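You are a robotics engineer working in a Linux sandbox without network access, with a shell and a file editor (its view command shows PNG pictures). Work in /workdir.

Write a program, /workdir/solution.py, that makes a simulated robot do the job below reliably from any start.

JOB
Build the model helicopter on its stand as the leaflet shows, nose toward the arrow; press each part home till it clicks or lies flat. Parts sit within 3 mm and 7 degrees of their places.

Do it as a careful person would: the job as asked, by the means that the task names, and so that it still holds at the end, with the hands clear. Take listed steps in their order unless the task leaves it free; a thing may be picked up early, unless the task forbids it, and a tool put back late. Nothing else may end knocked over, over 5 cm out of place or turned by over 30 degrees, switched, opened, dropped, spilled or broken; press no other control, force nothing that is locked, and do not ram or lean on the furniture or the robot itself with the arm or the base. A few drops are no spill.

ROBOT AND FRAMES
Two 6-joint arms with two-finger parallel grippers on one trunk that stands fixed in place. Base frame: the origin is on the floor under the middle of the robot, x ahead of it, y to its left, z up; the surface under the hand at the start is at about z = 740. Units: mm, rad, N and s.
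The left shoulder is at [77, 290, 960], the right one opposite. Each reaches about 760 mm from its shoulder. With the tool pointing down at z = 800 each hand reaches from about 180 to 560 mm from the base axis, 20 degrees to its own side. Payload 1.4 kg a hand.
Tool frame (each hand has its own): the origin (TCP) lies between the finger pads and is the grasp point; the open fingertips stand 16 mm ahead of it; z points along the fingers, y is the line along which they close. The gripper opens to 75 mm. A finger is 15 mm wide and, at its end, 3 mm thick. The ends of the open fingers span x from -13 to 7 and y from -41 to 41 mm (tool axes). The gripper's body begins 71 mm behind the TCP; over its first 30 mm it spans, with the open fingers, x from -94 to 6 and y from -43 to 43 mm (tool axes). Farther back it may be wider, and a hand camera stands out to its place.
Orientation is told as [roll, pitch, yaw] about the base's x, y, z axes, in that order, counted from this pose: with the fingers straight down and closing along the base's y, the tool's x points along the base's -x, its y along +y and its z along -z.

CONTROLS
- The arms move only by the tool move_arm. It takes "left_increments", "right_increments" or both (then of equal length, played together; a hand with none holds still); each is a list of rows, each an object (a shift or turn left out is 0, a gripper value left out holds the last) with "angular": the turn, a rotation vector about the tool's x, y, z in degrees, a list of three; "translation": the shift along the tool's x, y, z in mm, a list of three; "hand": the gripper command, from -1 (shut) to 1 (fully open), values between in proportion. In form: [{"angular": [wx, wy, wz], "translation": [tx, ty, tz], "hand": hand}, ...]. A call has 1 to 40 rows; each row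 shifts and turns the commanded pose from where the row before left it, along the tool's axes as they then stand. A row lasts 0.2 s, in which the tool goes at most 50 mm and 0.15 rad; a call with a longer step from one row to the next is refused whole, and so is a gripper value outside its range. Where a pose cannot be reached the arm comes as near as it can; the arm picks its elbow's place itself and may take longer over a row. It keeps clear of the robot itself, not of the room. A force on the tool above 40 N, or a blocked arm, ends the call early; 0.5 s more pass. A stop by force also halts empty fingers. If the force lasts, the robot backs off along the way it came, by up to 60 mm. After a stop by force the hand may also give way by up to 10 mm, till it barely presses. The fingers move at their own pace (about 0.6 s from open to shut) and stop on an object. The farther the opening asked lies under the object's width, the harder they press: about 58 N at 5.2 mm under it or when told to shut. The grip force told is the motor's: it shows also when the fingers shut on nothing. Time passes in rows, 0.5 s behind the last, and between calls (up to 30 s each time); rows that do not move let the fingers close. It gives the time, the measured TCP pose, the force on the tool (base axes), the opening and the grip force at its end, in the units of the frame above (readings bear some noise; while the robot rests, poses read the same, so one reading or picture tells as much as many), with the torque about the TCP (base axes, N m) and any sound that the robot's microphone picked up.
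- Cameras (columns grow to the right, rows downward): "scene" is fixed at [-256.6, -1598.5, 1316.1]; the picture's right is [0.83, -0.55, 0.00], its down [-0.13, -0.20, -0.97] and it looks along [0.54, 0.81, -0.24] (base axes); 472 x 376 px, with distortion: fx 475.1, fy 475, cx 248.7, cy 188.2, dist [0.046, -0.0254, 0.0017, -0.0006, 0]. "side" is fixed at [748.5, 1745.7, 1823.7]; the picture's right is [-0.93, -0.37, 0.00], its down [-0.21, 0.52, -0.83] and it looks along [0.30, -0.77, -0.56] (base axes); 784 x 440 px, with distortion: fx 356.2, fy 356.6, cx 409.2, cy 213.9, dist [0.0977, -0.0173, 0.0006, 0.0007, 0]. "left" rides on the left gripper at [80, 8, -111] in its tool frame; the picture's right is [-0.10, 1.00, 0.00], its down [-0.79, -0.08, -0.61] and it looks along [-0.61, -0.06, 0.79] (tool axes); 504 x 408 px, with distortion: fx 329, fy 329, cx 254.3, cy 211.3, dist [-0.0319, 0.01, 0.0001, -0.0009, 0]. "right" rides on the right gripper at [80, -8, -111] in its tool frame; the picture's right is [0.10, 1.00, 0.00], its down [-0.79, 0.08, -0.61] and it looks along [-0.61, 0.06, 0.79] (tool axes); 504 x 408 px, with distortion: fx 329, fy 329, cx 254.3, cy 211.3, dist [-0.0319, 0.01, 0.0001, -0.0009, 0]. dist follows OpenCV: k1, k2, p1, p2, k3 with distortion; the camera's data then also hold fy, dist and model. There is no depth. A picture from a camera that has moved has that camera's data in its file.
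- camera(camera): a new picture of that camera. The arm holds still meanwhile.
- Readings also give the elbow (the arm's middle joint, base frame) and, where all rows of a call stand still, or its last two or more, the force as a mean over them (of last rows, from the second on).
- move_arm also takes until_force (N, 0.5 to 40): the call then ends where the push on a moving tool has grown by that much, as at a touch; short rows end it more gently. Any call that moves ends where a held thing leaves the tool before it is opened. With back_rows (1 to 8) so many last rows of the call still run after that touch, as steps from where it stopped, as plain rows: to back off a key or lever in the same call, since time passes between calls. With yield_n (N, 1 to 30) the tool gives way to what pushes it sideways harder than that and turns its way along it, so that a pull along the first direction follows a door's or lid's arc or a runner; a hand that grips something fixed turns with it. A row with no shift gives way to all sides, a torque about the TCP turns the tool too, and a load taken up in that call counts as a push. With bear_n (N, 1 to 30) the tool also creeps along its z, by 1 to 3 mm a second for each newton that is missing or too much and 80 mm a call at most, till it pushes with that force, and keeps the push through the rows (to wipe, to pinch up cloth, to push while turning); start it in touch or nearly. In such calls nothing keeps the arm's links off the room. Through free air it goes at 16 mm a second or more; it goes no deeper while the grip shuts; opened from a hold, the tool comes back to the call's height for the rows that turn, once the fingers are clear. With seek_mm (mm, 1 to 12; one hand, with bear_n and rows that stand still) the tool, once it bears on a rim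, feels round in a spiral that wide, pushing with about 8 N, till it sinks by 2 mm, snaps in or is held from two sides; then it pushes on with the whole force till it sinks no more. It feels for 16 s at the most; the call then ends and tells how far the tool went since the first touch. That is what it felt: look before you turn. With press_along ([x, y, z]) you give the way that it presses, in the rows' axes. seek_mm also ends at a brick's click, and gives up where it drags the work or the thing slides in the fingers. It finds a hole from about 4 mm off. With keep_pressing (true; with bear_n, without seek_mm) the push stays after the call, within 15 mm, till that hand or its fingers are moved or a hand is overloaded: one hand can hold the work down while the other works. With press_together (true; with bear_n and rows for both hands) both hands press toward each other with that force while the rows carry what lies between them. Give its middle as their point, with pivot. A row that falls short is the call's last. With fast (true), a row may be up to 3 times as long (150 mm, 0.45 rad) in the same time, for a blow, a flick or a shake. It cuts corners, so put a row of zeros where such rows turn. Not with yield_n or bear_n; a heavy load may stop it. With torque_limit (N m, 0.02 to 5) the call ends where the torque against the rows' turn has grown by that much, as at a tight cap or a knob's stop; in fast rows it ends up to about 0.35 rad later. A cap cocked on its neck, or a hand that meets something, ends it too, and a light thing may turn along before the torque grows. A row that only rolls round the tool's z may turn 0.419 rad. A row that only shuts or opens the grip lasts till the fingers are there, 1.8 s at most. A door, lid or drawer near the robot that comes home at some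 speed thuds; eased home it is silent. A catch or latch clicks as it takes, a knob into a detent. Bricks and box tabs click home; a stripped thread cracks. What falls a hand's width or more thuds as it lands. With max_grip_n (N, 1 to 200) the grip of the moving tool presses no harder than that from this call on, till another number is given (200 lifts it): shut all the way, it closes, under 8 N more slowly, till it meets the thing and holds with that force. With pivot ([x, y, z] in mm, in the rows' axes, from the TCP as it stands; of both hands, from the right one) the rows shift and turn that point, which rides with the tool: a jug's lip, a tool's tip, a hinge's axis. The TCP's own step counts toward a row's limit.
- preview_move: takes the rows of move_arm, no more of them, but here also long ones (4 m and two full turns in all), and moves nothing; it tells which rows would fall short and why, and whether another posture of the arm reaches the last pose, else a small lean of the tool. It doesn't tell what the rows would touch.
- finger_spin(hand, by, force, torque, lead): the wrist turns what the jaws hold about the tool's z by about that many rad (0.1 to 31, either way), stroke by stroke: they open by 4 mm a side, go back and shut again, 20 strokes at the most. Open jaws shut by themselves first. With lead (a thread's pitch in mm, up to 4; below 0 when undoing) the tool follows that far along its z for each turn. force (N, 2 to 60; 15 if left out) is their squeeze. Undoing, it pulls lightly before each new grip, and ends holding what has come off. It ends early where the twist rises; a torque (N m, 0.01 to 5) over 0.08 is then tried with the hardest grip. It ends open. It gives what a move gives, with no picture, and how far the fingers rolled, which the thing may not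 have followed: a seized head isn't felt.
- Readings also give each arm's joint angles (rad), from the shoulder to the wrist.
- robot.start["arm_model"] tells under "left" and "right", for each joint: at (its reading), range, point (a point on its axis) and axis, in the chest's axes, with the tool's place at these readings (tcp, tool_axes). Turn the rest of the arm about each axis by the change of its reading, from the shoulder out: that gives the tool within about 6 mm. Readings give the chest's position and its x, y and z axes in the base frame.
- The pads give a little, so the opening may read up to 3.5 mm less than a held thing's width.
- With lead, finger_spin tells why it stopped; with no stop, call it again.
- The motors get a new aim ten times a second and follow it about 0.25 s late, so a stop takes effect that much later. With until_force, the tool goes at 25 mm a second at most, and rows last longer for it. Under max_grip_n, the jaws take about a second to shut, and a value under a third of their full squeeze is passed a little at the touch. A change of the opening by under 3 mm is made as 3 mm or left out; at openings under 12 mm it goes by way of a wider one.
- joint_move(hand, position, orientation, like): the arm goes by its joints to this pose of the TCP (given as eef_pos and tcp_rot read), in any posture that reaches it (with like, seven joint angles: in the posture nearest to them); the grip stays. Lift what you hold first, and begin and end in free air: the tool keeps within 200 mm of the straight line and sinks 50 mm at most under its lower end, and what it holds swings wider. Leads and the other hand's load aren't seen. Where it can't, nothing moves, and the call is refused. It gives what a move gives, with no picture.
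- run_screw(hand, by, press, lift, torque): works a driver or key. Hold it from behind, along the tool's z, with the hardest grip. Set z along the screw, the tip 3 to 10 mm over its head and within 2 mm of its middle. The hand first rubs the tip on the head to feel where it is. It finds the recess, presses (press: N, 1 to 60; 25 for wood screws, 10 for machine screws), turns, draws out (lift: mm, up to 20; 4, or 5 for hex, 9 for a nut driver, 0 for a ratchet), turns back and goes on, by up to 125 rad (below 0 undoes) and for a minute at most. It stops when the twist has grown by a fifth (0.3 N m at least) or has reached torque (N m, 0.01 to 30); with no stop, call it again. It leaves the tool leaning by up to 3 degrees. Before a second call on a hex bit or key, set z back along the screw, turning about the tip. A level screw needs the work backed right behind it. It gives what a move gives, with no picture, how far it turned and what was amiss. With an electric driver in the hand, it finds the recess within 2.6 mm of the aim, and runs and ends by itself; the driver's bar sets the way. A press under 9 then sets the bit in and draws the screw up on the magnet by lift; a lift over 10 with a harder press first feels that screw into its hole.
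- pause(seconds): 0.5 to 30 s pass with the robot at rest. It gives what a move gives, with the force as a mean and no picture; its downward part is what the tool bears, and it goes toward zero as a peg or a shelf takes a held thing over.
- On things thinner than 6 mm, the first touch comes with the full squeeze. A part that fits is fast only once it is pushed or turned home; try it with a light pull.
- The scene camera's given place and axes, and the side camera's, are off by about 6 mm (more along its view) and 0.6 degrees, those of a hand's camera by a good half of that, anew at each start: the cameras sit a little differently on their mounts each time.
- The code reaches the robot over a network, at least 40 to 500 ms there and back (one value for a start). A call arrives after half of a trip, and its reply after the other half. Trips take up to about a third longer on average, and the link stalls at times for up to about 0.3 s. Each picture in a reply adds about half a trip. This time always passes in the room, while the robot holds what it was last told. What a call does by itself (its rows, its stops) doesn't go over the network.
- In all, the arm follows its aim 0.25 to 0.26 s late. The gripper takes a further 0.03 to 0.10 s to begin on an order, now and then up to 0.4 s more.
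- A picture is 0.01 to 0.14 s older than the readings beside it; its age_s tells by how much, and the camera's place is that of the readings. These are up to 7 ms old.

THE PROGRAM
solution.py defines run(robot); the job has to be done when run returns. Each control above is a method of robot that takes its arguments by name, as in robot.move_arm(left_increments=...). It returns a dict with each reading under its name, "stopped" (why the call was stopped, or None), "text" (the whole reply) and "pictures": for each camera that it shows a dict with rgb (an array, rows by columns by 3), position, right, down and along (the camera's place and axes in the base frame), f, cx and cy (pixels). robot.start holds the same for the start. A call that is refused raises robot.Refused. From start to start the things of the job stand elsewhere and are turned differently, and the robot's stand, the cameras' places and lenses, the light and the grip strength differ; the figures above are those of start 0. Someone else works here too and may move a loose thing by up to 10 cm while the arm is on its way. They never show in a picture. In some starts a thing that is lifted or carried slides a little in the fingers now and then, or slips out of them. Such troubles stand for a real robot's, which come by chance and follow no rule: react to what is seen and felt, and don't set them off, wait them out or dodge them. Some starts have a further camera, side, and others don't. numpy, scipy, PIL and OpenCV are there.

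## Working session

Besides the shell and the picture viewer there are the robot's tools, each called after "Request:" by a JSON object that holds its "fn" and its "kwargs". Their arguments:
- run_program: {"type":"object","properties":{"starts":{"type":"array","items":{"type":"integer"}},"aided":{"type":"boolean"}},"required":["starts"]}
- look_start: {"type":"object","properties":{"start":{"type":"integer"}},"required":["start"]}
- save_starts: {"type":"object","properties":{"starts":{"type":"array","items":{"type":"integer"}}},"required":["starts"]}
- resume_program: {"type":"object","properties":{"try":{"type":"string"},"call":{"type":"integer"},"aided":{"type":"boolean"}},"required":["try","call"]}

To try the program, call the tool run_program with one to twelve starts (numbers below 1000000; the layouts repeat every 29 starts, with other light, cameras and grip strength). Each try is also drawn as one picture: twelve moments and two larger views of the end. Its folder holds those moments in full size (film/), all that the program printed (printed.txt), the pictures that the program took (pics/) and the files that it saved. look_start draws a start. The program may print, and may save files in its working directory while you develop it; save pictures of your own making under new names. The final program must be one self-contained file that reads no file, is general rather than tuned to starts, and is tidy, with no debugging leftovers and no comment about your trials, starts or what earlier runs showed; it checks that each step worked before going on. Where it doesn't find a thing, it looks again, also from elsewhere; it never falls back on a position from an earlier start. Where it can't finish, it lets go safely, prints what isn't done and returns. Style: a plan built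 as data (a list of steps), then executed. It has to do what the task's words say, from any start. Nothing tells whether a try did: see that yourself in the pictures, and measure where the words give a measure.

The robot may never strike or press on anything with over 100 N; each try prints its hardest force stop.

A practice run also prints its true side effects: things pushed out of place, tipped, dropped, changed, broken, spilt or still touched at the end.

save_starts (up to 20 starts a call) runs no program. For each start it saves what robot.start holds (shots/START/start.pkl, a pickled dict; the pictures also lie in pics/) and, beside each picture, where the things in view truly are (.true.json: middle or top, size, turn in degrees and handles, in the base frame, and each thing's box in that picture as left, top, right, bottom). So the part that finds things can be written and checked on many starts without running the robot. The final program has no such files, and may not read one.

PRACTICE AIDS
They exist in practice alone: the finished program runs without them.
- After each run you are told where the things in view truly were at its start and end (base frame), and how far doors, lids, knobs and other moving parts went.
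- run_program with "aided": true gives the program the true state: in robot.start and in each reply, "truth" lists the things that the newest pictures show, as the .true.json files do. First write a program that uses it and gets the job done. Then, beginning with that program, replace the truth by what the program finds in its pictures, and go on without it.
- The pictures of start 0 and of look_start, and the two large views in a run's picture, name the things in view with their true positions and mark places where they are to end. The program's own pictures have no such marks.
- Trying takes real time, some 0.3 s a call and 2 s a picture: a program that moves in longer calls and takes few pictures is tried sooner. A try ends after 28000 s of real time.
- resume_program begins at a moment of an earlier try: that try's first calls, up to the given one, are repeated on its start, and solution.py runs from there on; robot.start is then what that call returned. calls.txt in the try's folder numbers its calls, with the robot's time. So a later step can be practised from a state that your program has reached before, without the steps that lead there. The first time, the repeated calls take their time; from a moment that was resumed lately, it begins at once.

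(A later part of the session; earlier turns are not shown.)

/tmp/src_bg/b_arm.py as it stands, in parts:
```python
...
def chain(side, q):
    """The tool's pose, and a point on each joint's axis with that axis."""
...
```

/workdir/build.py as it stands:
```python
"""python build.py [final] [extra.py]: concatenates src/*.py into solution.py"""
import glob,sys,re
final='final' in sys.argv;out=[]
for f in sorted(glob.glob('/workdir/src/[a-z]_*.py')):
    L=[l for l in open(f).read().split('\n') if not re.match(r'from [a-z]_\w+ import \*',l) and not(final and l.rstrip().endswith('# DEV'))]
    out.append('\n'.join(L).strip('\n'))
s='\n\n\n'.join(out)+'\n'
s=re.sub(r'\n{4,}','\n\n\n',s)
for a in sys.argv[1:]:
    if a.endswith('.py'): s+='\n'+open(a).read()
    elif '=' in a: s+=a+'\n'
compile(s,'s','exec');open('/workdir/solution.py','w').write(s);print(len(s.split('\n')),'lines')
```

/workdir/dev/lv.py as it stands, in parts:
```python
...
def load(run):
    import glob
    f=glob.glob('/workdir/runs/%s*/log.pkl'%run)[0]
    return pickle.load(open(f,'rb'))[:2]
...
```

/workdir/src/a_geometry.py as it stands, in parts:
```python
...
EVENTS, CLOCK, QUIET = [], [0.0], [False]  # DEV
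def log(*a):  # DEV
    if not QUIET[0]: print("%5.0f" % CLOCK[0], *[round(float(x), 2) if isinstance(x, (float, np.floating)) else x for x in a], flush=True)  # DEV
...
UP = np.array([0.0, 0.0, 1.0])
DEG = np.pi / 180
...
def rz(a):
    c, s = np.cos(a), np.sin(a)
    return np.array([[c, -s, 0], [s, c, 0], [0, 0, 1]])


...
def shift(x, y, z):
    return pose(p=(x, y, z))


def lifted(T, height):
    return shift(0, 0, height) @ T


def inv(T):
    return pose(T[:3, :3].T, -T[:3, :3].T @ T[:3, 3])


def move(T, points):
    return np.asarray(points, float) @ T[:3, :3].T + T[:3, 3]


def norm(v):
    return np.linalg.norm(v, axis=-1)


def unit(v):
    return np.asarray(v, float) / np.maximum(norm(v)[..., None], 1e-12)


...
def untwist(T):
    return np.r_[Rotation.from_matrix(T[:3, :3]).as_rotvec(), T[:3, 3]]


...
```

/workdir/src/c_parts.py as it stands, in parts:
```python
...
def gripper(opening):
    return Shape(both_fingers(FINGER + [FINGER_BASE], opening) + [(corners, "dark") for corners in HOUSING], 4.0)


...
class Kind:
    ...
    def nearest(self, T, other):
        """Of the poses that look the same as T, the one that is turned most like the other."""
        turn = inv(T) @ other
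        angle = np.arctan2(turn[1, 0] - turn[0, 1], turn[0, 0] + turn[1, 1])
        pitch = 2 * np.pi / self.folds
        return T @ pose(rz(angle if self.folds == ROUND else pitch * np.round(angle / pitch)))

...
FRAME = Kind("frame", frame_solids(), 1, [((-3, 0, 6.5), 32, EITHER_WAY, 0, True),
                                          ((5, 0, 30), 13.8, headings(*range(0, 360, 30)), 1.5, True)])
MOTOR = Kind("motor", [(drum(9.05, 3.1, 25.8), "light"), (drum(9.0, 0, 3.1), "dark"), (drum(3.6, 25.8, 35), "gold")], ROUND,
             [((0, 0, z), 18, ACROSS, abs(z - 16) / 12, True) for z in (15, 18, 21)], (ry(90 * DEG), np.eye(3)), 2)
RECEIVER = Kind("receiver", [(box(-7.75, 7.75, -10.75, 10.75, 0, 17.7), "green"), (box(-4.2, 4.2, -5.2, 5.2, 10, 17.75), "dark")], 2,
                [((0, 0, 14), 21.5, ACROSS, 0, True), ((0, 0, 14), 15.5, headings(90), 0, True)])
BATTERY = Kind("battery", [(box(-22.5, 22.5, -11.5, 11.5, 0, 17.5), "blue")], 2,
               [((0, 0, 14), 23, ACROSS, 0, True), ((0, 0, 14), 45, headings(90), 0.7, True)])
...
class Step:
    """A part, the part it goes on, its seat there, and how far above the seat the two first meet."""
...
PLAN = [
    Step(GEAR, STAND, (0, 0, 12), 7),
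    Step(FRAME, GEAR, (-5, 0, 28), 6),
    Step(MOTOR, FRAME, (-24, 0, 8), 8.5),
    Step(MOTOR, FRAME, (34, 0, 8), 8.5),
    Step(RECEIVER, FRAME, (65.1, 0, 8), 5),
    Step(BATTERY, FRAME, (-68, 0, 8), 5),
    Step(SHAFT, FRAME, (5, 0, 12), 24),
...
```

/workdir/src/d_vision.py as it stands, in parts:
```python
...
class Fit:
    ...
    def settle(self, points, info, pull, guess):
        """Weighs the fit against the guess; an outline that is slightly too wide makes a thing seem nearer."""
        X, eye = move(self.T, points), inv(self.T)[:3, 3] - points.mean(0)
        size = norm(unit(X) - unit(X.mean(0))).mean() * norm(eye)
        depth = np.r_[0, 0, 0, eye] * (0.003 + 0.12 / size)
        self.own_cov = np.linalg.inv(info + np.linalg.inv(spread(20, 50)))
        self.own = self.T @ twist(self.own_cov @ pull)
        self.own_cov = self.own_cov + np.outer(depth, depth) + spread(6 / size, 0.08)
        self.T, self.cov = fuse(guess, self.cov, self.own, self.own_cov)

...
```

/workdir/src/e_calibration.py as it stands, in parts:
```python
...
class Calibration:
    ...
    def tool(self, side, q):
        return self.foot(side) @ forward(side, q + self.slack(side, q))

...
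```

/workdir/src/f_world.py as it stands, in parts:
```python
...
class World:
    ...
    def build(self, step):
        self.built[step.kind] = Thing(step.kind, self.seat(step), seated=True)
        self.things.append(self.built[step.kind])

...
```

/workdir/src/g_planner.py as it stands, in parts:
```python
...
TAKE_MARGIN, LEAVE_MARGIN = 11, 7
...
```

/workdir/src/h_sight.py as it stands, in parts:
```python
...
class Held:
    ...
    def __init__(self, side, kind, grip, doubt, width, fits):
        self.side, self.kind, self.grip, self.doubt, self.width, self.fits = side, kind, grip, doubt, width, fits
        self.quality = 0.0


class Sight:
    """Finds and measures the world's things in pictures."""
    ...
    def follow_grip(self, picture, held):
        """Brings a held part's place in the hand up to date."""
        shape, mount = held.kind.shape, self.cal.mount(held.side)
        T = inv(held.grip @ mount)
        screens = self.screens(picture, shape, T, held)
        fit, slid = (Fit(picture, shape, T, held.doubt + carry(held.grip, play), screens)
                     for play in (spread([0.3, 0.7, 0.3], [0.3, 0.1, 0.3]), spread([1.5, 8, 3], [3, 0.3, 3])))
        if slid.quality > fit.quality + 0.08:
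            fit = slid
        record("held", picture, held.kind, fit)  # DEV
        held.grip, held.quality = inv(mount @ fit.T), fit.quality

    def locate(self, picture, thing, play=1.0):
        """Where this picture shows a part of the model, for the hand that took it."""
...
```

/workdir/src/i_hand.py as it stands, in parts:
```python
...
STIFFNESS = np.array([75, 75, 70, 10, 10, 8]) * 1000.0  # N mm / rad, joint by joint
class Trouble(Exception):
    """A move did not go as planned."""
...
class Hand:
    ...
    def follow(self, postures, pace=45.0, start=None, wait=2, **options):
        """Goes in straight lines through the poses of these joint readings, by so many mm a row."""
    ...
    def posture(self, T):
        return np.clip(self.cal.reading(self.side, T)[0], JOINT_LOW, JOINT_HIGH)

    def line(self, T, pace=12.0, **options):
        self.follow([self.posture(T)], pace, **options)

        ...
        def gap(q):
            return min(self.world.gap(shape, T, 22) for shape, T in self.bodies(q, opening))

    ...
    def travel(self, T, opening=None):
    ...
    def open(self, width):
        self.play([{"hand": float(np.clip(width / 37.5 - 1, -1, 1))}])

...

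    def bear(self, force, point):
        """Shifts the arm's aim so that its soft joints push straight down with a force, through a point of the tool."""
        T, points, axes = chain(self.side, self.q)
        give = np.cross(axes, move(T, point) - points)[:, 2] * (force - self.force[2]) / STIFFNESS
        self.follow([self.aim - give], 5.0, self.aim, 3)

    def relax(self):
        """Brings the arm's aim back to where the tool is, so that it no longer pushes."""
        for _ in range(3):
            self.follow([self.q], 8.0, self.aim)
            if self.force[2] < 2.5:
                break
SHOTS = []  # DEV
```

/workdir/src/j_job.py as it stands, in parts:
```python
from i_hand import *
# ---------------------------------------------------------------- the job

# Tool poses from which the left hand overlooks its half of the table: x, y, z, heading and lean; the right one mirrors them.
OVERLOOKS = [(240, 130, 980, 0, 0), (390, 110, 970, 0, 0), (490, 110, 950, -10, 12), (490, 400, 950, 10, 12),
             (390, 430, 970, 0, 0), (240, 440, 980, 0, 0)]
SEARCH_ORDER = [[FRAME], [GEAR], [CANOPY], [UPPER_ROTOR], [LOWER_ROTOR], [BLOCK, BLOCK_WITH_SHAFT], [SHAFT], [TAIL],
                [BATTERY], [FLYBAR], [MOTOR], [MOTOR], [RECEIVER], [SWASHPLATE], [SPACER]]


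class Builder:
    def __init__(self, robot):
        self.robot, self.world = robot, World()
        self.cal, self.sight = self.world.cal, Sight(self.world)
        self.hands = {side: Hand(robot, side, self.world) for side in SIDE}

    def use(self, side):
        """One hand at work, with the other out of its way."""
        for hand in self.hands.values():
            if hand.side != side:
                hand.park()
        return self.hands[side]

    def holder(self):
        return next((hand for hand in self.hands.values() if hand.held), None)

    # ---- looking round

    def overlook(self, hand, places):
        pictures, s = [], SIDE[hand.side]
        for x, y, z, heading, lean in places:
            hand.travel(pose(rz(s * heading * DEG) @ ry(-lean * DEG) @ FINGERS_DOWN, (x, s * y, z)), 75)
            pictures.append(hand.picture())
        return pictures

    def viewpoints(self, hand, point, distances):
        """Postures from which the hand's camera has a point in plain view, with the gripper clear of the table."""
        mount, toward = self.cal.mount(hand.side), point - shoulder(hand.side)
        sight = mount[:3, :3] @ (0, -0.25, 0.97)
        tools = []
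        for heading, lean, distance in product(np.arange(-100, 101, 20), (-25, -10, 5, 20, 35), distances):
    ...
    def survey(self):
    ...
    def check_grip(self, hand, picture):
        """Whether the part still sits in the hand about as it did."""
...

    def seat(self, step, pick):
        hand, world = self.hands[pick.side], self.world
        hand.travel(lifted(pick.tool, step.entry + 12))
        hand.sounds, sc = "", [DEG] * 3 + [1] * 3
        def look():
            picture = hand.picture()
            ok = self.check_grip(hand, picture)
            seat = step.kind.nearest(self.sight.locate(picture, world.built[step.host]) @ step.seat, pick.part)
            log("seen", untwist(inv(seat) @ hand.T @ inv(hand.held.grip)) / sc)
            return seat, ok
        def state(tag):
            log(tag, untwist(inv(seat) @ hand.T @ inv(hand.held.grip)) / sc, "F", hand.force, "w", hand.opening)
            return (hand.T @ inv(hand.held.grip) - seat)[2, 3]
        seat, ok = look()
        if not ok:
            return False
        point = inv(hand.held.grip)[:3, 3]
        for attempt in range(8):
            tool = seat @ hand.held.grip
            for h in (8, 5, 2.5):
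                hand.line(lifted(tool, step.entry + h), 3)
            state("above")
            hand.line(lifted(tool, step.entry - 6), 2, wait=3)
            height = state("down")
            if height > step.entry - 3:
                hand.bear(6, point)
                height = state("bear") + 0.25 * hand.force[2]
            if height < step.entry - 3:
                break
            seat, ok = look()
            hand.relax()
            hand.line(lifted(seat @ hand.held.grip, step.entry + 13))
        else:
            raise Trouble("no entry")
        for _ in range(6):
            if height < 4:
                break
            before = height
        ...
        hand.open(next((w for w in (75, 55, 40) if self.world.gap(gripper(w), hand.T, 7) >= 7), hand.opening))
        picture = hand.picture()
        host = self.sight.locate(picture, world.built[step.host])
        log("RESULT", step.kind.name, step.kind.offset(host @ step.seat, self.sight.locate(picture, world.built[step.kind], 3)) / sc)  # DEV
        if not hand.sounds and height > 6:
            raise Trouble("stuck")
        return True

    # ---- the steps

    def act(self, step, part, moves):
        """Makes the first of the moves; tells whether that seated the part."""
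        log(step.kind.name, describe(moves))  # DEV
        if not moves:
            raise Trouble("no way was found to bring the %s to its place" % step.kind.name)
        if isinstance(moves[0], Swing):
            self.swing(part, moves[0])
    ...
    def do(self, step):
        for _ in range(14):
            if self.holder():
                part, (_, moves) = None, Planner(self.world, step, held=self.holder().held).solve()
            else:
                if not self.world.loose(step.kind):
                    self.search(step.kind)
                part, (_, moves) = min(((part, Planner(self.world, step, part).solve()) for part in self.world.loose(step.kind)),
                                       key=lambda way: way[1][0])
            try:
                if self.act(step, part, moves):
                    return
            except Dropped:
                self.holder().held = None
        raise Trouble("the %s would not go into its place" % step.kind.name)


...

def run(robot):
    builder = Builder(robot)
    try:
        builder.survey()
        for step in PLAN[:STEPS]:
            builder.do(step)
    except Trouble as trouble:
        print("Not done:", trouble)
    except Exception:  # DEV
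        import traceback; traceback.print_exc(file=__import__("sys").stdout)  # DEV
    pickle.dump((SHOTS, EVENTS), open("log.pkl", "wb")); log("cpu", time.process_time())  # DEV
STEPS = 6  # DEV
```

View /workdir/v/a.png

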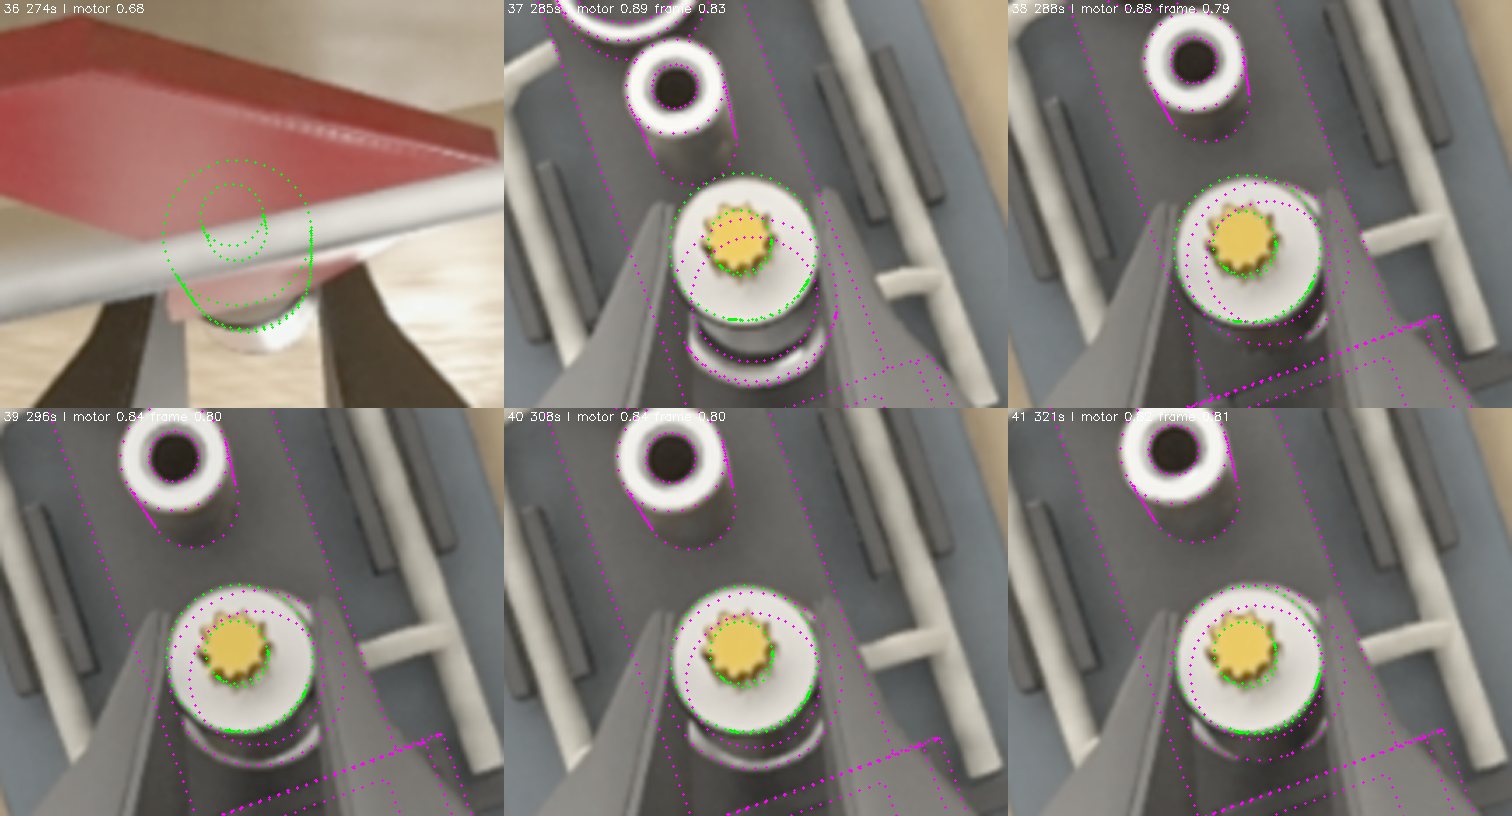

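```bash
cd /workdir && cat dev/plantest.py
```

```text
import sys,json,glob,time
sys.path.insert(0,'/workdir/src')
from g_planner import *
np.set_printoptions(precision=1,suppress=True,linewidth=220)
K={'building stand':STAND,'flight battery':BATTERY,'swashplate':SWASHPLATE,'lower rotor':LOWER_ROTOR,'upper rotor':UPPER_ROTOR,'rotor spacer':SPACER,'landing gear':GEAR,'helicopter frame':FRAME,'main shaft':SHAFT,'tail boom':TAIL,'shaft block':BLOCK,'motor':MOTOR,'receiver':RECEIVER,'canopy':CANOPY,'flybar':FLYBAR}
def truth_pose(t,alt=0):
    k=K[t['name']];rest=k.rests[0][0]
    if k is TAIL and t['tilt']: rest=k.rests[1+alt][0]
    if k is SHAFT and not t['tilt']: rest=lifted(IN_BLOCK,TABLE)
    if k is MOTOR and not t['tilt']: rest=k.rests[1][0]
    T=placed(0,0,t['yaw']*DEG,rest);T[:2,3]+=np.array(t['centre'][:2])-move(T,k.shape.middle)[:2];return k,T
def layout(s):
    th={}
    for f in glob.glob(f'/workdir/shots/{s}/pics/*.true.json'):
        for t in json.load(open(f))['things']: th[t['name'],tuple(t['centre'])]=t
    w=World();w.things=[Thing(*truth_pose(t,s%2)) for t in th.values() if t['name'] in K]
    w.built[STAND]=[t for t in w.things if t.kind is STAND][0];return w
def lean(T): return '%+d'%(np.degrees(np.arccos(-T[2,2]))*(-1 if T[2,0]>0 else 1))+('/t%d'%np.degrees(np.arcsin(T[2,1])) if abs(T[2,1])>.05 else '')
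def desc(p): return ' '.join('SW:'+a.side[0]+lean(a.tool)+'@%d'%norm((a.end-a.tool)[:3,3]) if isinstance(a,Swing) else a.side[0]+lean(a.tool)+('s%d'%(a.skew/DEG) if a.skew else '')+('b' if not a.fits else '') for a in p)
def do(w,part,moves):
    w.things.remove(part);T=moves[0].after if isinstance(moves[0],Swing) else moves[1].station.T
    w.things.append(Thing(part.kind,T))
if __name__=='__main__':
  for s in (map(int,sys.argv[1:]) if sys.argv[1:] else range(29)):
    w=layout(s);out=[];t0=time.time()
    for i,st in enumerate(PLAN):
        for j in range(i+1,len(PLAN)):
            for part in w.loose(PLAN[j].kind)*2:
                part=([t for t in w.loose(PLAN[j].kind) if t is part]+[None])[0] if part.kind is MOTOR else w.loose(PLAN[j].kind)[0]
                if part is None or (j==2 and part.kind is MOTOR) or (i==2 and j==3 and 0): continue
                if part.later is None: part.later=Planner(w.after(PLAN[i:j],part),PLAN[j],part).solve()[0]
                if part.later>15 and getattr(part,'asked',-1)!=i:
                    part.asked=i
                    now,moves=Planner(w,PLAN[j],part,first=PLAN[i:j]).solve()
                    if now<part.later-1.5 and (now<17 or j==i+1 or now<Planner(w.after(PLAN[i:i+1],part),PLAN[j],part,first=PLAN[i+1:j]).solve()[0]-.3):
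                        out.append('[%d:%s %.0f<%.0f %s]'%(i,part.kind.name[:5],now,part.later,desc(moves)));do(w,part,moves)
        c=w.loose(st.kind)
        if c:
            (cost,p),part=min(((Planner(w,st,x).solve(),x) for x in c),key=lambda a:a[0][0])
            if cost>(12 if st.kind not in(MOTOR,SHAFT,TAIL) else 16): out.append('%s %.0f(%s)'%(st.kind.name[:5],cost,desc(p)))
            w.things.remove(part)
        else: out.append(st.kind.name[:5]+'?')
        w.build(st)
    print(s,'%ds'%(time.time()-t0),'; '.join(out),flush=True)
```

```bash
cd /workdir && cp -r src old/src_017 && git -C . status >/dev/null 2>&1; mv src/j_job.py src/k_job.py && python - <<'EOF'
import re
def sub(f,a,b):
    s=open(f).read(); assert s.count(a)==1,(f,a,s.count(a)); open(f,'w').write(s.replace(a,b))
sub('src/d_vision.py','depth = np.r_[0, 0, 0, eye] * (0.003 + 0.12 / size)','depth = np.r_[0, 0, 0, eye] * (0.003 + 0.0005 * norm(eye) / size)')
sub('src/c_parts.py','Step(RECEIVER, FRAME, (65.1, 0, 8), 5)','Step(RECEIVER, FRAME, (65.1, 0, 8), 6)')
sub('src/c_parts.py','Step(BATTERY, FRAME, (-68, 0, 8), 5)','Step(BATTERY, FRAME, (-68, 0, 8), 6)')
sub('src/h_sight.py','''        self.quality = 0.0


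class Sight''','''        self.taken, self.quality = grip, 0.0


class Sight''')
sub('src/h_sight.py','''        T = inv(held.grip @ mount)
        screens''','''        T = inv(held.taken @ mount)
        screens''')
sub('src/h_sight.py','''        if slid.quality > fit.quality + 0.08:
            fit = slid
''','''        if slid.quality > fit.quality + 0.08:
            fit, held.taken, held.doubt = slid, inv(mount @ slid.T), slid.cov
            log("slid")  # DEV
''')
sub('src/i_hand.py','''    def bear(self, force, point):
        """Shifts the arm's aim so that its soft joints push straight down with a force, through a point of the tool."""
        T, points, axes = chain(self.side, self.q)
        give = np.cross(axes, move(T, point) - points)[:, 2] * (force - self.force[2]) / STIFFNESS
        self.follow([self.aim - give], 5.0, self.aim, 3)
''','''    def give(self, force):
        """How far the soft joints must be aimed beyond their readings for the held part's foot to push with a force."""
        T, points, axes = chain(self.side, self.q)
        return np.cross(axes, move(T, inv(self.held.grip)[:3, 3]) - points) @ force / STIFFNESS

    def lean(self, T, force, pace=4.0):
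        """Aims at a tool pose and, beyond it, at a push with a force."""
        self.follow([self.posture(T) + self.give(force)], pace, self.aim)

    def bear(self, force):
        """Brings the downward push up to a force."""
        self.follow([self.aim + self.give((self.force[2] - force) * UP)], 5.0, self.aim, 3)
''')
s=open('src/k_job.py').read()
a=s.index('    def seat(self, step, pick):');b=s.index('    # ---- the steps')
s=s[:a]+'''    def seat(self, step, pick):
        hand, world = self.hands[pick.side], self.world
        hand.travel(lifted(pick.tool, step.entry + 12))
        hand.sounds, sc = "", [DEG] * 3 + [1] * 3
        for attempt in range(5):
            picture = hand.picture()
            if not self.check_grip(hand, picture):
                return False
            seat = step.kind.nearest(self.sight.locate(picture, world.built[step.host]) @ step.seat, pick.part)
            fitting = Fitting(hand, step, seat)
            if fitting.land() or fitting.feel(1.8 + 0.5 * attempt):
                break
            fitting.withdraw()
        else:
            raise Trouble("no entry")
        home = fitting.press()
        hand.picture()
        hand.open(hand.opening + LEAVE_MARGIN)
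        hand.held = None
        world.build(step)
        hand.line(lifted(hand.T, 30))
        hand.open(next((w for w in (75, 55, 40) if self.world.gap(gripper(w), hand.T, 7) >= 7), hand.opening))
        picture = hand.picture()
        host = self.sight.locate(picture, world.built[step.host])
        log("RESULT", step.kind.name, step.kind.offset(host @ step.seat, self.sight.locate(picture, world.built[step.kind], 3)) / sc)  # DEV
        if not home:
            raise Trouble("stuck")
        return True

'''+s[b:]
s=s.replace('from i_hand import *','from j_fitting import *')
s=s.replace('''        for _ in range(14):
            if self.holder():''','''        for _ in range(14):
            checkpoint(self, step)  # DEV
            if self.holder():''')
s=s[:s.index('def run(robot):')]+'''def run(robot):
    builder, first = begin(robot)  # DEV
    try:
        if not RESUME:  # DEV
            builder.survey()
        for step in PLAN[first:STEPS]:
            builder.do(step)
    except Trouble as trouble:
        print("Not done:", trouble)
    except Exception:  # DEV
        import traceback; traceback.print_exc(file=__import__("sys").stdout)  # DEV
    finish()  # DEV
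'''
open('src/k_job.py','w').write(s)
open('src/z_dev.py','w').write('''from k_job import *  # DEV
'''+''.join(l+'  # DEV\n' for l in '''STEPS, RESUME, CHECKS, CALLS = 14, None, [], [0]
import io, base64, zlib
class Counter:
    def __init__(self, robot): self.r, self.start = robot, robot.start
    def __getattr__(self, name):
        def call(**a):
            CALLS[0] += 1
            return getattr(self.r, name)(**a)
        return call
def checkpoint(builder, step):
    names = {id(k): n for n, k in globals().items() if isinstance(k, Kind)}
    class P(pickle.Pickler):
        def persistent_id(self, o): return "robot" if isinstance(o, Counter) else names.get(id(o))
    f = io.BytesIO(); P(f).dump((builder, PLAN.index(step), CALLS[0], CLOCK[0]))
    CHECKS.append((CALLS[0], step.kind.name, bool(builder.holder()), zlib.compress(f.getvalue()))); log("CHECK", CALLS[0])
def restore(blob, robot):
    class U(pickle.Unpickler):
        def persistent_load(self, n): return robot if n == "robot" else globals()[n]
        def find_class(self, m, n): return globals()[n] if n in ("Builder", "World", "Calibration", "Thing", "Landmark", "Sight", "Hand", "Held") else super().find_class(m, n)
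    return U(io.BytesIO(zlib.decompress(blob))).load()
def begin(robot):
    robot = Counter(robot)
    if not RESUME: return Builder(robot), 0
    builder, first, CALLS[0], CLOCK[0] = restore(base64.b64decode(RESUME), robot)
    return builder, first
def finish():
    pickle.dump((SHOTS, EVENTS, CHECKS), open("log.pkl", "wb")); log("cpu", time.process_time())'''.split('\n')))
open('src/j_fitting.py','w').write('''from i_hand import *
# ---------------------------------------------------------------- fitting a part by feel

FLEX = 0.25  # mm that the readings sink for each newton without the part moving
TOUCH = 3.0


class Fitting:
    """One try at putting the held part into its seat."""

    def __init__(self, hand, step, seat):
        self.hand, self.step, self.seat, self.tool = hand, step, seat, seat @ hand.held.grip

    def offset(self):
        return (self.hand.T @ inv(self.hand.held.grip) - self.seat)[:3, 3]

    def height(self):
        return self.offset()[2] + FLEX * max(0, self.hand.force[2])

    def state(self, tag, *a):  # DEV
        x = untwist(inv(self.seat) @ self.hand.T @ inv(self.hand.held.grip))  # DEV
        log(tag, x[:3] / DEG, self.offset(), "h", self.height(), "F", self.hand.force, *a)  # DEV

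    def land(self):
        """Lowers the part till it touches; tells whether it has gone in."""
        for height in (8, 5, 2.5):
            self.hand.line(lifted(self.tool, self.step.entry + height), 3)
        self.state("above")  # DEV
        for _ in range(6):
            self.hand.lean(lifted(self.tool, self.height() - 2), -TOUCH * UP, 2.5)
            self.state("land")  # DEV
            if self.hand.force[2] > 0.6 * TOUCH or self.height() < self.step.entry - 4:
                break
        return self.height() < self.step.entry - 3

    def feel(self, reach, legs=12):
        """Rubs the part lightly to and fro over the rim, in a star; tells whether it has dropped in."""
        hand, rim = self.hand, self.height()
        push, drag, bias = TOUCH, 0.8, np.zeros(3)
        start = np.arctan2(-self.offset()[1], -self.offset()[0])
        for leg in range(legs):
            spot = reach * rz(start + leg * 160 * DEG)[:, 0]
            way = unit((spot - self.offset()) * (1, 1, 0))
            hand.lean(shift(*spot) @ lifted(self.tool, rim), drag * way + bias - push * UP)
            self.state("leg", spot[:2], "drag", drag, "push", push)  # DEV
            if self.height() < rim - 2.2:
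                return True
            miss = (spot - self.offset()) * (1, 1, 0)
            drag = np.clip(drag + 0.12 * miss @ way, 0, 2.5)
            bias += 0.06 * miss
            push += 0.5 * (TOUCH - hand.force[2])
        return False

    def withdraw(self):
        self.hand.relax()
        self.hand.line(lifted(self.tool, self.step.entry + 13))

    def press(self):
        """Slides the part down and presses it; tells whether it is home."""
        hand = self.hand
        for _ in range(6):
            before = self.height()
            if before < 4:
                break
            hand.follow([hand.posture(lifted(self.tool, max(before - 30, -1)))], 3, hand.aim, 3, until_force=10)
            self.state("slide")  # DEV
            if self.height() > before - 3:
                break
        for force in (6, 10, 14, 18, 23, 28):
            hand.bear(force)
            self.state("press %d" % force)  # DEV
            if hand.sounds or self.step.kind is MOTOR and force > 6:
                break
        height = self.height()
        hand.relax()
        self.state("relaxed")  # DEV
        return bool(hand.sounds) or height < 5
''')
s=open('build.py').read()
s=s.replace("    elif '=' in a:","""    elif a.startswith('@'):
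        import pickle,base64
        run,call=a[1:].split(':');C=pickle.load(open(glob.glob('/workdir/runs/%s*/log.pkl'%run)[0],'rb'))[2]
        c=[c for c in C if c[0]==int(call)][-1];print(c[:3]);s+='RESUME=%r\\n'%base64.b64encode(c[3])
    elif '=' in a:""")
open('build.py','w').write(s)
EOF
python build.py && python -c "import solution"
```

```text
1780 lines
```

Request:
{"fn": "run_program", "kwargs": {"starts": [0,2]}}

```text
start 0: the program ran to its end; ended at 119 s after 62 calls; force stops 0; side effects: none; picture: runs/019_start0/film.png
truly, at the start (base frame, mm): building stand middle [475.0, -10.0, 749.0], turned -90.0 degrees; flight battery middle [559.0, 420.0, 749.0], turned -98.0 degrees; swashplate middle [281.0, -204.0, 746.0], turned 137.0 degrees; lower rotor middle [628.0, 119.0, 747.0], turned -93.0 degrees; rotor spacer middle [568.0, 37.0, 749.0], turned -140.0 degrees; upper rotor middle [649.0, -174.0, 747.0], turned -93.0 degrees; landing gear middle [357.0, 197.0, 757.0], turned 132.0 degrees; helicopter frame middle [526.0, 211.0, 758.0], turned -80.0 degrees; motor middle [346.0, -267.0, 749.0], turned 82.0 degrees; motor middle [475.0, -350.0, 749.0], turned 86.0 degrees; main shaft middle [566.0, -383.0, 756.0], turned 164.0 degrees; receiver middle [551.0, -151.0, 749.0], turned 91.0 degrees; tail boom middle [410.0, -190.0, 757.0], turned 169.0 degrees; canopy middle [473.0, 423.0, 761.0], turned 73.0 degrees; flybar middle [346.0, -20.0, 749.0], turned 119.0 degrees; shaft block middle [572.0, -280.0, 755.0], turned -90.0 degrees
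truly, at the end (base frame, mm): building stand middle [475.0, -10.0, 749.0], turned -90.0 degrees; flight battery middle [559.0, 420.0, 749.0], turned -98.0 degrees; swashplate middle [281.0, -204.0, 746.0], turned 137.0 degrees; lower rotor middle [628.0, 119.0, 747.0], turned -93.0 degrees; rotor spacer middle [568.0, 37.0, 749.0], turned -140.0 degrees; upper rotor middle [649.0, -174.0, 747.0], turned -93.0 degrees; landing gear middle [357.0, 197.0, 757.0], turned 132.0 degrees; helicopter frame middle [526.0, 211.0, 758.0], turned -80.0 degrees; motor middle [346.0, -267.0, 749.0], turned 82.0 degrees; motor middle [475.0, -350.0, 749.0], turned 86.0 degrees; main shaft middle [566.0, -383.0, 756.0], turned 164.0 degrees; receiver middle [551.0, -151.0, 749.0], turned 91.0 degrees; tail boom middle [410.0, -190.0, 757.0], turned 169.0 degrees; canopy middle [473.0, 423.0, 761.0], turned 73.0 degrees; flybar middle [346.0, -20.0, 749.0], turned 119.0 degrees; shaft block middle [572.0, -280.0, 755.0], turned -90.0 degrees
   30 find stand 0.60 [466.4 -14.2 740. ]
  119 find frame 0.55 0.21 [526.8 202.8 740. ]
  119 find landing gear 0.72 0.61 0.07 0.09 0.07 0.07 [358.7 194.7 739.9]
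  119 find canopy 0.73 0.78 0.20 0.13 0.31 0.17 0.26 [476.6 417.9 740. ]
  119 find upper rotor 0.57 0.33 0.52 0.15 0.14 0.18 0.34 [ 645.8 -183.5  740. ]
  119 find lower rotor 0.74 0.67 0.73 0.48 0.46 0.53 0.35 [628.1 111.2 740. ]
  119 find shaft block 0.75 0.31 0.30 0.17 0.08 0.03 0.04 0.04 0.05 0.07 [ 566.2 -288.1  740. ]
  119 find main shaft 0.65 0.08 0.13 0.07 0.22 0.04 0.18 [ 604.6 -373.2  770.3]
  119 find tail boom 0.60 0.27 0.15 [ 454.6 -230.2  748.8]
  119 find battery 0.78 0.21 0.18 [562. 412. 740.]
  119 find flybar 0.61 0.10 0.09 0.60 0.10 0.11 0.05 [342.3 -25.8 740. ]
  119 find motor 0.57 0.60 0.22 0.41 0.28 0.53 0.51 [ 334.8 -288.5  749.1]
  119 find motor 0.57 0.24 0.43 0.28 0.53 0.21 0.14 [ 463.6 -373.8  749.1]
  119 find receiver 0.65 0.32 0.34 0.32 [ 544.1 -159.1  740. ]
  119 find swashplate 0.63 [ 274.3 -208.1  740. ]
  119 find spacer 0.66 [566.5  29.1 740. ]
Traceback (most recent call last):
  File "solution.py", line 1745, in run
    builder.do(step)
    ~~~~~~~~~~^^^^^^
  File "solution.py", line 1718, in do
    checkpoint(self, step)  # DEV
    ~~~~~~~~~~^^^^^^^^^^^^
  File "solution.py", line 1766, in checkpoint
    f = io.BytesIO(); P(f).dump((builder, PLAN.index(step), CALLS[0], CLOCK[0]))  # DEV
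                      ~~~~~~~~~^^^^^^^^^^^^^^^^^^^^^^^^^^^^^^^^^^^^^^^^^^^^^^^^^
_pickle.PicklingError: Can't pickle <class '<run_path>.Builder'>: import of module '<run_path>' failed
  119 cpu 71.34

start 2: the program ran to its end; ended at 133 s after 60 calls; force stops 0; side effects: none; picture: runs/019_start2/film.png
truly, at the start (base frame, mm): building stand middle [385.0, 79.0, 749.0], turned 47.0 degrees; flight battery middle [394.0, 509.0, 749.0], turned -70.0 degrees; swashplate middle [280.0, -193.0, 746.0], turned 14.0 degrees; lower rotor middle [627.0, 175.0, 747.0], turned -90.0 degrees; rotor spacer middle [511.0, 20.0, 749.0], turned -97.0 degrees; upper rotor middle [644.0, -117.0, 747.0], turned -92.0 degrees; landing gear middle [314.0, 279.0, 757.0], turned -175.0 degrees; helicopter frame middle [549.0, 238.0, 758.0], turned -100.0 degrees; motor middle [458.0, -68.0, 749.0], turned -64.0 degrees; motor middle [588.0, -37.0, 749.0], turned 139.0 degrees; main shaft middle [533.0, -238.0, 756.0], turned -3.0 degrees; receiver middle [314.0, -302.0, 749.0], turned 97.0 degrees; tail boom middle [569.0, -326.0, 757.0], turned -26.0 degrees; canopy middle [569.0, 514.0, 761.0], turned 110.0 degrees; flybar middle [391.0, -136.0, 749.0], turned -5.0 degrees; shaft block middle [572.0, -230.0, 755.0], turned -90.0 degrees
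truly, at the end (base frame, mm): building stand middle [385.0, 79.0, 749.0], turned 47.0 degrees; flight battery middle [394.0, 509.0, 749.0], turned -70.0 degrees; swashplate middle [280.0, -193.0, 746.0], turned 14.0 degrees; lower rotor middle [627.0, 175.0, 747.0], turned -90.0 degrees; rotor spacer middle [511.0, 20.0, 749.0], turned -97.0 degrees; upper rotor middle [644.0, -117.0, 747.0], turned -92.0 degrees; landing gear middle [314.0, 279.0, 757.0], turned -175.0 degrees; helicopter frame middle [549.0, 238.0, 758.0], turned -100.0 degrees; motor middle [458.0, -68.0, 749.0], turned -64.0 degrees; motor middle [588.0, -37.0, 749.0], turned 139.0 degrees; main shaft middle [533.0, -238.0, 756.0], turned -3.0 degrees; receiver middle [314.0, -302.0, 749.0], turned 97.0 degrees; tail boom middle [569.0, -326.0, 757.0], turned -26.0 degrees; canopy middle [569.0, 514.0, 761.0], turned 110.0 degrees; flybar middle [391.0, -136.0, 749.0], turned -5.0 degrees
   32 find stand 0.37 0.37 0.19 [367.1  90.5 740. ]
  133 find frame 0.44 0.15 0.17 0.36 0.15 0.13 0.19 [563.2 232.3 740. ]
  133 find landing gear 0.58 0.33 0.15 0.57 0.10 0.11 [331.3 275.2 739.9]
  133 find canopy 0.72 0.72 0.72 0.14 0.10 0.11 0.12 [585.9 508.  740. ]
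  133 find upper rotor 0.17 0.53 0.24 0.15 0.32 0.12 0.04 [ 661.5 -125.2  740. ]
  133 find lower rotor 0.65 0.55 0.40 0.38 0.17 0.15 0.22 [644.9 166.7 740. ]
  133 find shaft block 0.50 0.18 0.16 0.11 0.09 0.04 0.14 0.07 0.10 0.05 0.08 [ 584.  -239.4  740. ]
  133 find main shaft 0.37 0.04 0.16 0.11 0.09 0.14 0.07 [ 511.9 -203.8  770.3]
  133 find tail boom 0.62 0.19 0.20 [ 540.3 -285.1  748.8]
  133 find battery 0.66 0.19 0.14 [413. 503. 740.]
  133 find flybar 0.50 0.07 0.06 0.06 0.10 0.14 0.10 [ 403.4 -141.7  740. ]
  133 find motor 0.50 0.48 0.16 0.16 0.27 0.53 0.18 [464.1 -60.4 749.1]
  133 find motor 0.48 0.17 0.25 0.18 0.18 0.23 0.13 [616.  -56.8 749.1]
  133 find receiver 0.61 0.31 0.19 [ 323.5 -305.9  740. ]
  133 find swashplate 0.59 [ 291.3 -198.3  740. ]
  133 find spacer 0.57 [526.2  12.2 740. ]
Traceback (most recent call last):
  File "solution.py", line 1745, in run
    builder.do(step)
    ~~~~~~~~~~^^^^^^
  File "solution.py", line 1718, in do
    checkpoint(self, step)  # DEV
    ~~~~~~~~~~^^^^^^^^^^^^
  File "solution.py", line 1766, in checkpoint
    f = io.BytesIO(); P(f).dump((builder, PLAN.index(step), CALLS[0], CLOCK[0]))  # DEV
                      ~~~~~~~~~^^^^^^^^^^^^^^^^^^^^^^^^^^^^^^^^^^^^^^^^^^^^^^^^^
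_pickle.PicklingError: Can't pickle <class '<run_path>.Builder'>: import of module '<run_path>' failed
  133 cpu 74.6
```

```bash
cd /workdir && python - <<'EOF'
s=open('src/z_dev.py').read()
s=s.replace('if isinstance(k, Kind)}','if isinstance(k, Kind) or n in ("Builder", "World", "Calibration", "Thing", "Landmark", "Sight", "Hand", "Held")}')
s=''.join(l+'\n' for l in s.split('\n') if 'find_class' not in l and l)
open('src/z_dev.py','w').write(s)
EOF
python build.py; python - <<'EOF'
import runpy,pickle,types
g=runpy.run_path('/workdir/solution.py')
r=types.SimpleNamespace(start=pickle.load(open('/workdir/shots/0/start.pkl','rb')))
b,f=g['begin'](r);b.world.things.append(g['Thing'](g['GEAR'],g['np'].eye(4)))
g['checkpoint'](b,g['PLAN'][1]);print(g['restore'](g['CHECKS'][0][3],r))
EOF
grep find runs/017_start2/printed.txt | cut -c1-60 | head -8
```

```text
1779 lines
    0 CHECK 0
(<<run_path>.Builder object at 0x7fcb66c6f890>, 1, 0, 0.0)
   32 find stand 0.32 0.27 [371.2  90.6 740. ]
  133 find frame 0.46 0.15 0.45 0.47 0.14 0.19 0.16 [562.6 2
  133 find landing gear 0.58 0.33 0.14 0.09 0.11 [331.5 275.
  133 find canopy 0.73 0.72 0.13 0.11 0.07 0.12 0.18 [586.1 
  133 find upper rotor 0.54 0.18 0.15 0.18 0.32 0.04 0.12 [ 
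  133 find lower rotor 0.59 0.36 0.19 0.17 0.40 0.15 0.23 [6
  133 find shaft block 0.51 0.21 0.51 0.18 0.12 0.14 0.09 0.
  133 find main shaft 0.44 0.12 0.41 0.13 0.05 0.04 0.10 [ 5
```

Request:
{"fn": "run_program", "kwargs": {"starts": [0,2]}}

```text
start 0: the program ran to its end; ended at 861 s after 435 calls; force stops 0; side effects: none; picture: runs/020_start0/film.png
truly, at the start (base frame, mm): building stand middle [475.0, -10.0, 749.0], turned -90.0 degrees; flight battery middle [559.0, 420.0, 749.0], turned -98.0 degrees; swashplate middle [281.0, -204.0, 746.0], turned 137.0 degrees; lower rotor middle [628.0, 119.0, 747.0], turned -93.0 degrees; rotor spacer middle [568.0, 37.0, 749.0], turned -140.0 degrees; upper rotor middle [649.0, -174.0, 747.0], turned -93.0 degrees; landing gear middle [357.0, 197.0, 757.0], turned 132.0 degrees; helicopter frame middle [526.0, 211.0, 758.0], turned -80.0 degrees; motor middle [346.0, -267.0, 749.0], turned 82.0 degrees; motor middle [475.0, -350.0, 749.0], turned 86.0 degrees; main shaft middle [566.0, -383.0, 756.0], turned 164.0 degrees; receiver middle [551.0, -151.0, 749.0], turned 91.0 degrees; tail boom middle [410.0, -190.0, 757.0], turned 169.0 degrees; canopy middle [473.0, 423.0, 761.0], turned 73.0 degrees; flybar middle [346.0, -20.0, 749.0], turned 119.0 degrees; shaft block middle [572.0, -280.0, 755.0], turned -90.0 degrees
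truly, at the end (base frame, mm): building stand middle [502.0, -6.0, 749.0], turned -100.0 degrees; flight battery middle [514.0, 66.0, 797.0], turned -99.0 degrees; swashplate middle [281.0, -204.0, 746.0], turned 137.0 degrees; lower rotor middle [628.0, 119.0, 747.0], turned -93.0 degrees; rotor spacer middle [574.0, 36.0, 749.0], turned -137.0 degrees; upper rotor middle [649.0, -174.0, 747.0], turned -93.0 degrees; landing gear middle [502.0, -6.0, 769.0], turned 80.0 degrees; helicopter frame middle [503.0, -1.0, 798.0], turned -99.0 degrees; motor middle [498.0, -35.0, 807.0], turned -82.0 degrees; main shaft middle [502.0, -6.0, 846.0], turned 156.0 degrees; receiver middle [492.0, -65.0, 797.0], turned -99.0 degrees; tail boom middle [423.0, -212.0, 757.0], turned 149.0 degrees; canopy middle [517.0, 84.0, 810.0], turned -99.0 degrees; flybar middle [346.0, -20.0, 749.0], turned 119.0 degrees; shaft block middle [572.0, -280.0, 755.0], turned -90.0 degrees
  771 tail boom r+35/t-34w5 r+57/t55w5 r+10w15 r+10w15
  773 not there
  773 find tail boom 0.66 0.17 [ 403.8 -335.   748.8]
  773 CHECK 393
  773 tail boom r+35/t-34w5 r+57/t55w5 r+10w15 r+10w15
  776 CHECK 395
  776 tail boom r+35/t-34w5 r+57/t55w5 r+10w15 r+10w15
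  779 not there
  779 find tail boom 0.35 0.12 0.14 [ 353.7 -355.3  748.8]
  779 CHECK 397
  779 tail boom r+39/t34w5 r+39/t34w5 l-34/t-34w5 l+55/t55w5 r+10w15 r+10w15
  786 not there
  786 find tail boom 0.07 0.07 0.07 0.05 0.06 0.03 0.04 [ 354.9 -440.1  748.8]
  786 CHECK 399
  816 find tail boom 0.02 0.02 0.02 0.03 0.04 0.03 0.03 [348.2 215.8 748.8]
  838    > right hand out of reach, approached as far as the arm can: row 12 (row 12: the arm would meet the robot's body; short by 5.0 mm and 0.017 rad)
  839    > right hand out of reach, approached as far as the arm can: row 1 (row 1: the arm would meet the robot's body; short by 10.0 mm and 0.035 rad)
  839 route cost 2.4
  840    > right hand out of reach, approached as far as the arm can: row 2 (row 2: the arm would meet the robot's body; short by 20.0 mm and 0.087 rad)
  841    > right hand out of reach, approached as far as the arm can: row 1 (row 1: the arm would meet the robot's body; short by 12.0 mm and 0.017 rad)
  842    > right hand out of reach, approached as far as the arm can: row 2 (row 2: the arm would meet the robot's body; short by 12.0 mm and 0.035 rad)
  843    > right hand out of reach, approached as far as the arm can: row 1 (row 1: the arm would meet the robot's body; short by 9.0 mm and 0.035 rad)
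  844    > right hand out of reach, approached as far as the arm can: row 3 (row 3: the arm would meet the other arm; short by 7.0 mm and 0.017 rad)
  852 moving
  854    > right hand out of reach, approached as far as the arm can: row 4 (row 4: joint 4 at its end (1 is at the shoulder); short by 9.0 mm and 0.017 rad)
  856    > right hand out of reach, approached as far as the arm can: row 4 (row 4: joint 4 at its end (1 is at the shoulder); short by 11.0 mm and 0.0 rad)
  857    > right hand out of reach, approached as far as the arm can: row 2 (row 2: joint 4 at its end (1 is at the shoulder); short by 17.0 mm and 0.017 rad)
  860    > right hand out of reach, approached as far as the arm can: row 16 (row 16: joint 4 at its end (1 is at the shoulder); short by 12.0 mm and 0.017 rad)
  860 find tail boom 0.15 0.15 0.10 0.11 0.08 0.03 0.02 [ 296.5 -394.   748.8]
Not done: the tail boom is nowhere to be seen
  860 cpu 111.97

start 2: the program ran to its end; ended at 698 s after 320 calls; force stops 0; side effects: none; picture: runs/020_start2/film.png
truly, at the start (base frame, mm): building stand middle [385.0, 79.0, 749.0], turned 47.0 degrees; flight battery middle [394.0, 509.0, 749.0], turned -70.0 degrees; swashplate middle [280.0, -193.0, 746.0], turned 14.0 degrees; lower rotor middle [627.0, 175.0, 747.0], turned -90.0 degrees; rotor spacer middle [511.0, 20.0, 749.0], turned -97.0 degrees; upper rotor middle [644.0, -117.0, 747.0], turned -92.0 degrees; landing gear middle [314.0, 279.0, 757.0], turned -175.0 degrees; helicopter frame middle [549.0, 238.0, 758.0], turned -100.0 degrees; motor middle [458.0, -68.0, 749.0], turned -64.0 degrees; motor middle [588.0, -37.0, 749.0], turned 139.0 degrees; main shaft middle [533.0, -238.0, 756.0], turned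 -3.0 degrees; receiver middle [314.0, -302.0, 749.0], turned 97.0 degrees; tail boom middle [569.0, -326.0, 757.0], turned -26.0 degrees; canopy middle [569.0, 514.0, 761.0], turned 110.0 degrees; flybar middle [391.0, -136.0, 749.0], turned -5.0 degrees; shaft block middle [572.0, -230.0, 755.0], turned -90.0 degrees
truly, at the end (base frame, mm): building stand middle [385.0, 79.0, 749.0], turned 47.0 degrees; flight battery middle [335.0, 27.0, 800.0], turned -133.0 degrees; swashplate middle [280.0, -193.0, 746.0], turned 14.0 degrees; lower rotor middle [627.0, 175.0, 747.0], turned -90.0 degrees; rotor spacer middle [511.0, 20.0, 749.0], turned -97.0 degrees; upper rotor middle [644.0, -117.0, 747.0], turned -92.0 degrees; landing gear middle [385.0, 79.0, 769.0], turned 47.0 degrees; helicopter frame middle [381.0, 75.0, 798.0], turned 47.0 degrees; motor middle [405.0, 100.0, 807.0], turned -54.0 degrees; motor middle [365.0, 58.0, 807.0], turned -135.0 degrees; main shaft middle [533.0, -238.0, 756.0], turned -3.0 degrees; receiver middle [426.0, 123.0, 797.0], turned -133.0 degrees; tail boom middle [569.0, -326.0, 757.0], turned -26.0 degrees; canopy middle [569.0, 514.0, 761.0], turned 110.0 degrees; flybar middle [391.0, -136.0, 749.0], turned -5.0 degrees; dust cover middle [265.0, -700.0, 779.0], turned -90.0 degrees
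.94 F [0.2 1.3 3. ] [-1.6 -0.9] drag 1.17 push 3.1
  638 leg [ 0.4 -0.2  0.1] [1.2 0.4 5. ] h 5.83 F [-2.9  1.2  3.4] [1.8 0.3] drag 1.16 push 3.1
  640 leg [-0.1  0.1 -0. ] [-2.3 -0.4  5. ] h 5.93 F [ 1.7 -0.4  3.8] [-1.8  0.3] drag 1.22 push 2.93
  643 in hand [0.  0.3 0.1] [-0.1  0.   0.1] q 0.71
  643    locate frame [-0.  -0.4 -0.3  1.8  0.3  0.5] q 0.62 299
  648 above [-0.4 -0.2 -0.1] [ 0.5 -0.4 11. ] h 11.02 F [-1.3  1.   0.2]
  650 land [-0.2 -0.2 -0. ] [1.  0.4 9.3] h 10.01 F [ 0.3 -0.   2.8]
  652 leg [ 0.  -0.1  0.1] [-0.8 -0.9  9.5] h 10.15 F [1.3 0.4 2.6] [-2.1 -0.8] drag 0.8 push 3.0
  653 leg [-0.3 -0.3  0.1] [3.9 0.3 9.6] h 10.08 F [-1.   0.1  2.1] [2.3 0.1] drag 0.94 push 3.19
  656 leg [-0.4 -0.   0.3] [ 0.6 -0.3  9.3] h 10.14 F [1.2 0.3 3.5] [-2.2  0.7] drag 0.75 push 3.62
  658 leg [-0.2 -0.1  0.1] [ 3.3 -2.   9.7] h 10.12 F [-1.6  1.8  1.9] [ 1.8 -1.4] drag 1.09 push 3.36
  660 leg [-0.2 -0.1  0.2] [0.6 0.5 9.2] h 9.84 F [ 0.5 -0.5  2.6] [-1.2  2. ] drag 0.91 push 3.93
  662 leg [0.1 0.2 0.1] [ 1.1 -2.1  9.3] h 10.19 F [-1.3  2.4  3.5] [ 0.5 -2.3] drag 1.18 push 4.13
  665 leg [-0.2 -0.1  0.1] [1.2 2.2 9.1] h 10.04 F [ 1.5 -2.1  3.7] [0.3 2.3] drag 1.2 push 3.91
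  667 leg [-0.1  0.7  0. ] [-2.3 -3.   9.3] h 9.68 F [0.4 0.4 1.6] [-1.1 -2. ] drag 1.23 push 3.56
  669 leg [ 0.1  0.4 -0.2] [0.7 0.4 8.7] h 9.6 F [-0.9 -0.7  3.5] [1.7 1.5] drag 1.06 push 4.27
  671 leg [ 0.3  0.6 -0. ] [-2.7 -1.1  9.3] h 10.08 F [1.1 0.6 3.2] [-2.1 -0.8] drag 1.24 push 4.04
  673 leg [ 0.1  0.3 -0.1] [2.4 0.3 9.2] h 9.87 F [-1.2 -0.3  2.8] [2.3 0.1] drag 1.16 push 3.93
  676 leg [0.5 0.4 0.2] [-3.6  0.9  6.4] h 6.6 F [ 1.9 -0.7  0.7] [-2.2  0.7] drag 1.14 push 4.01
  679 slide [ 0.1  0.3 -0.1] [-0.6 -0.   4.9] h 5.45 F [-0.2 -0.   2.4]
  680 press 6 [ 0.2  0.1 -0.1] [-0.4  0.5  4.5] h 6.34 F [-0.5 -0.3  7.2]
  682 press 10 [0.  0.  0.1] [-0.3  0.5  4. ] h 6.62 F [-1.2 -0.2 10.5]
  684 press 14 [ 0.1 -0.2  0. ] [-0.3  0.8  3.8] h 7.04 F [-0.7 -0.2 13. ]
  686 press 18 [ 0.1 -0.3  0. ] [-0.3  1.   3.5] h 8.16 F [-1.8  0.4 18.6]
  688 press 23 [-0.1 -0.3  0. ] [-0.1  1.   3.5] h 8.93 F [-2.3  1.5 21.9]
  690 press 28 [ 0.4 -0.3 -0. ] [-1.9  2.8  0.7] h 7.73 F [-2.5  1.  28.2]
  693 relaxed [-0.1  0.  -0. ] [-1.  -0.   4.3] h 4.48 F [ 0.9 -0.4  0.6]
  697    locate frame [-0.1 -0.3 -0.5  1.2  0.2  0.4] q 0.63 497
  697    locate battery [-0.1  0.8 -0.9  1.2  1.4  4.8] q 0.7 110
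  697 RESULT battery [-0.   1.1 -0.4  0.1  0.6  4.7]
Not done: stuck
  697 cpu 78.9
```

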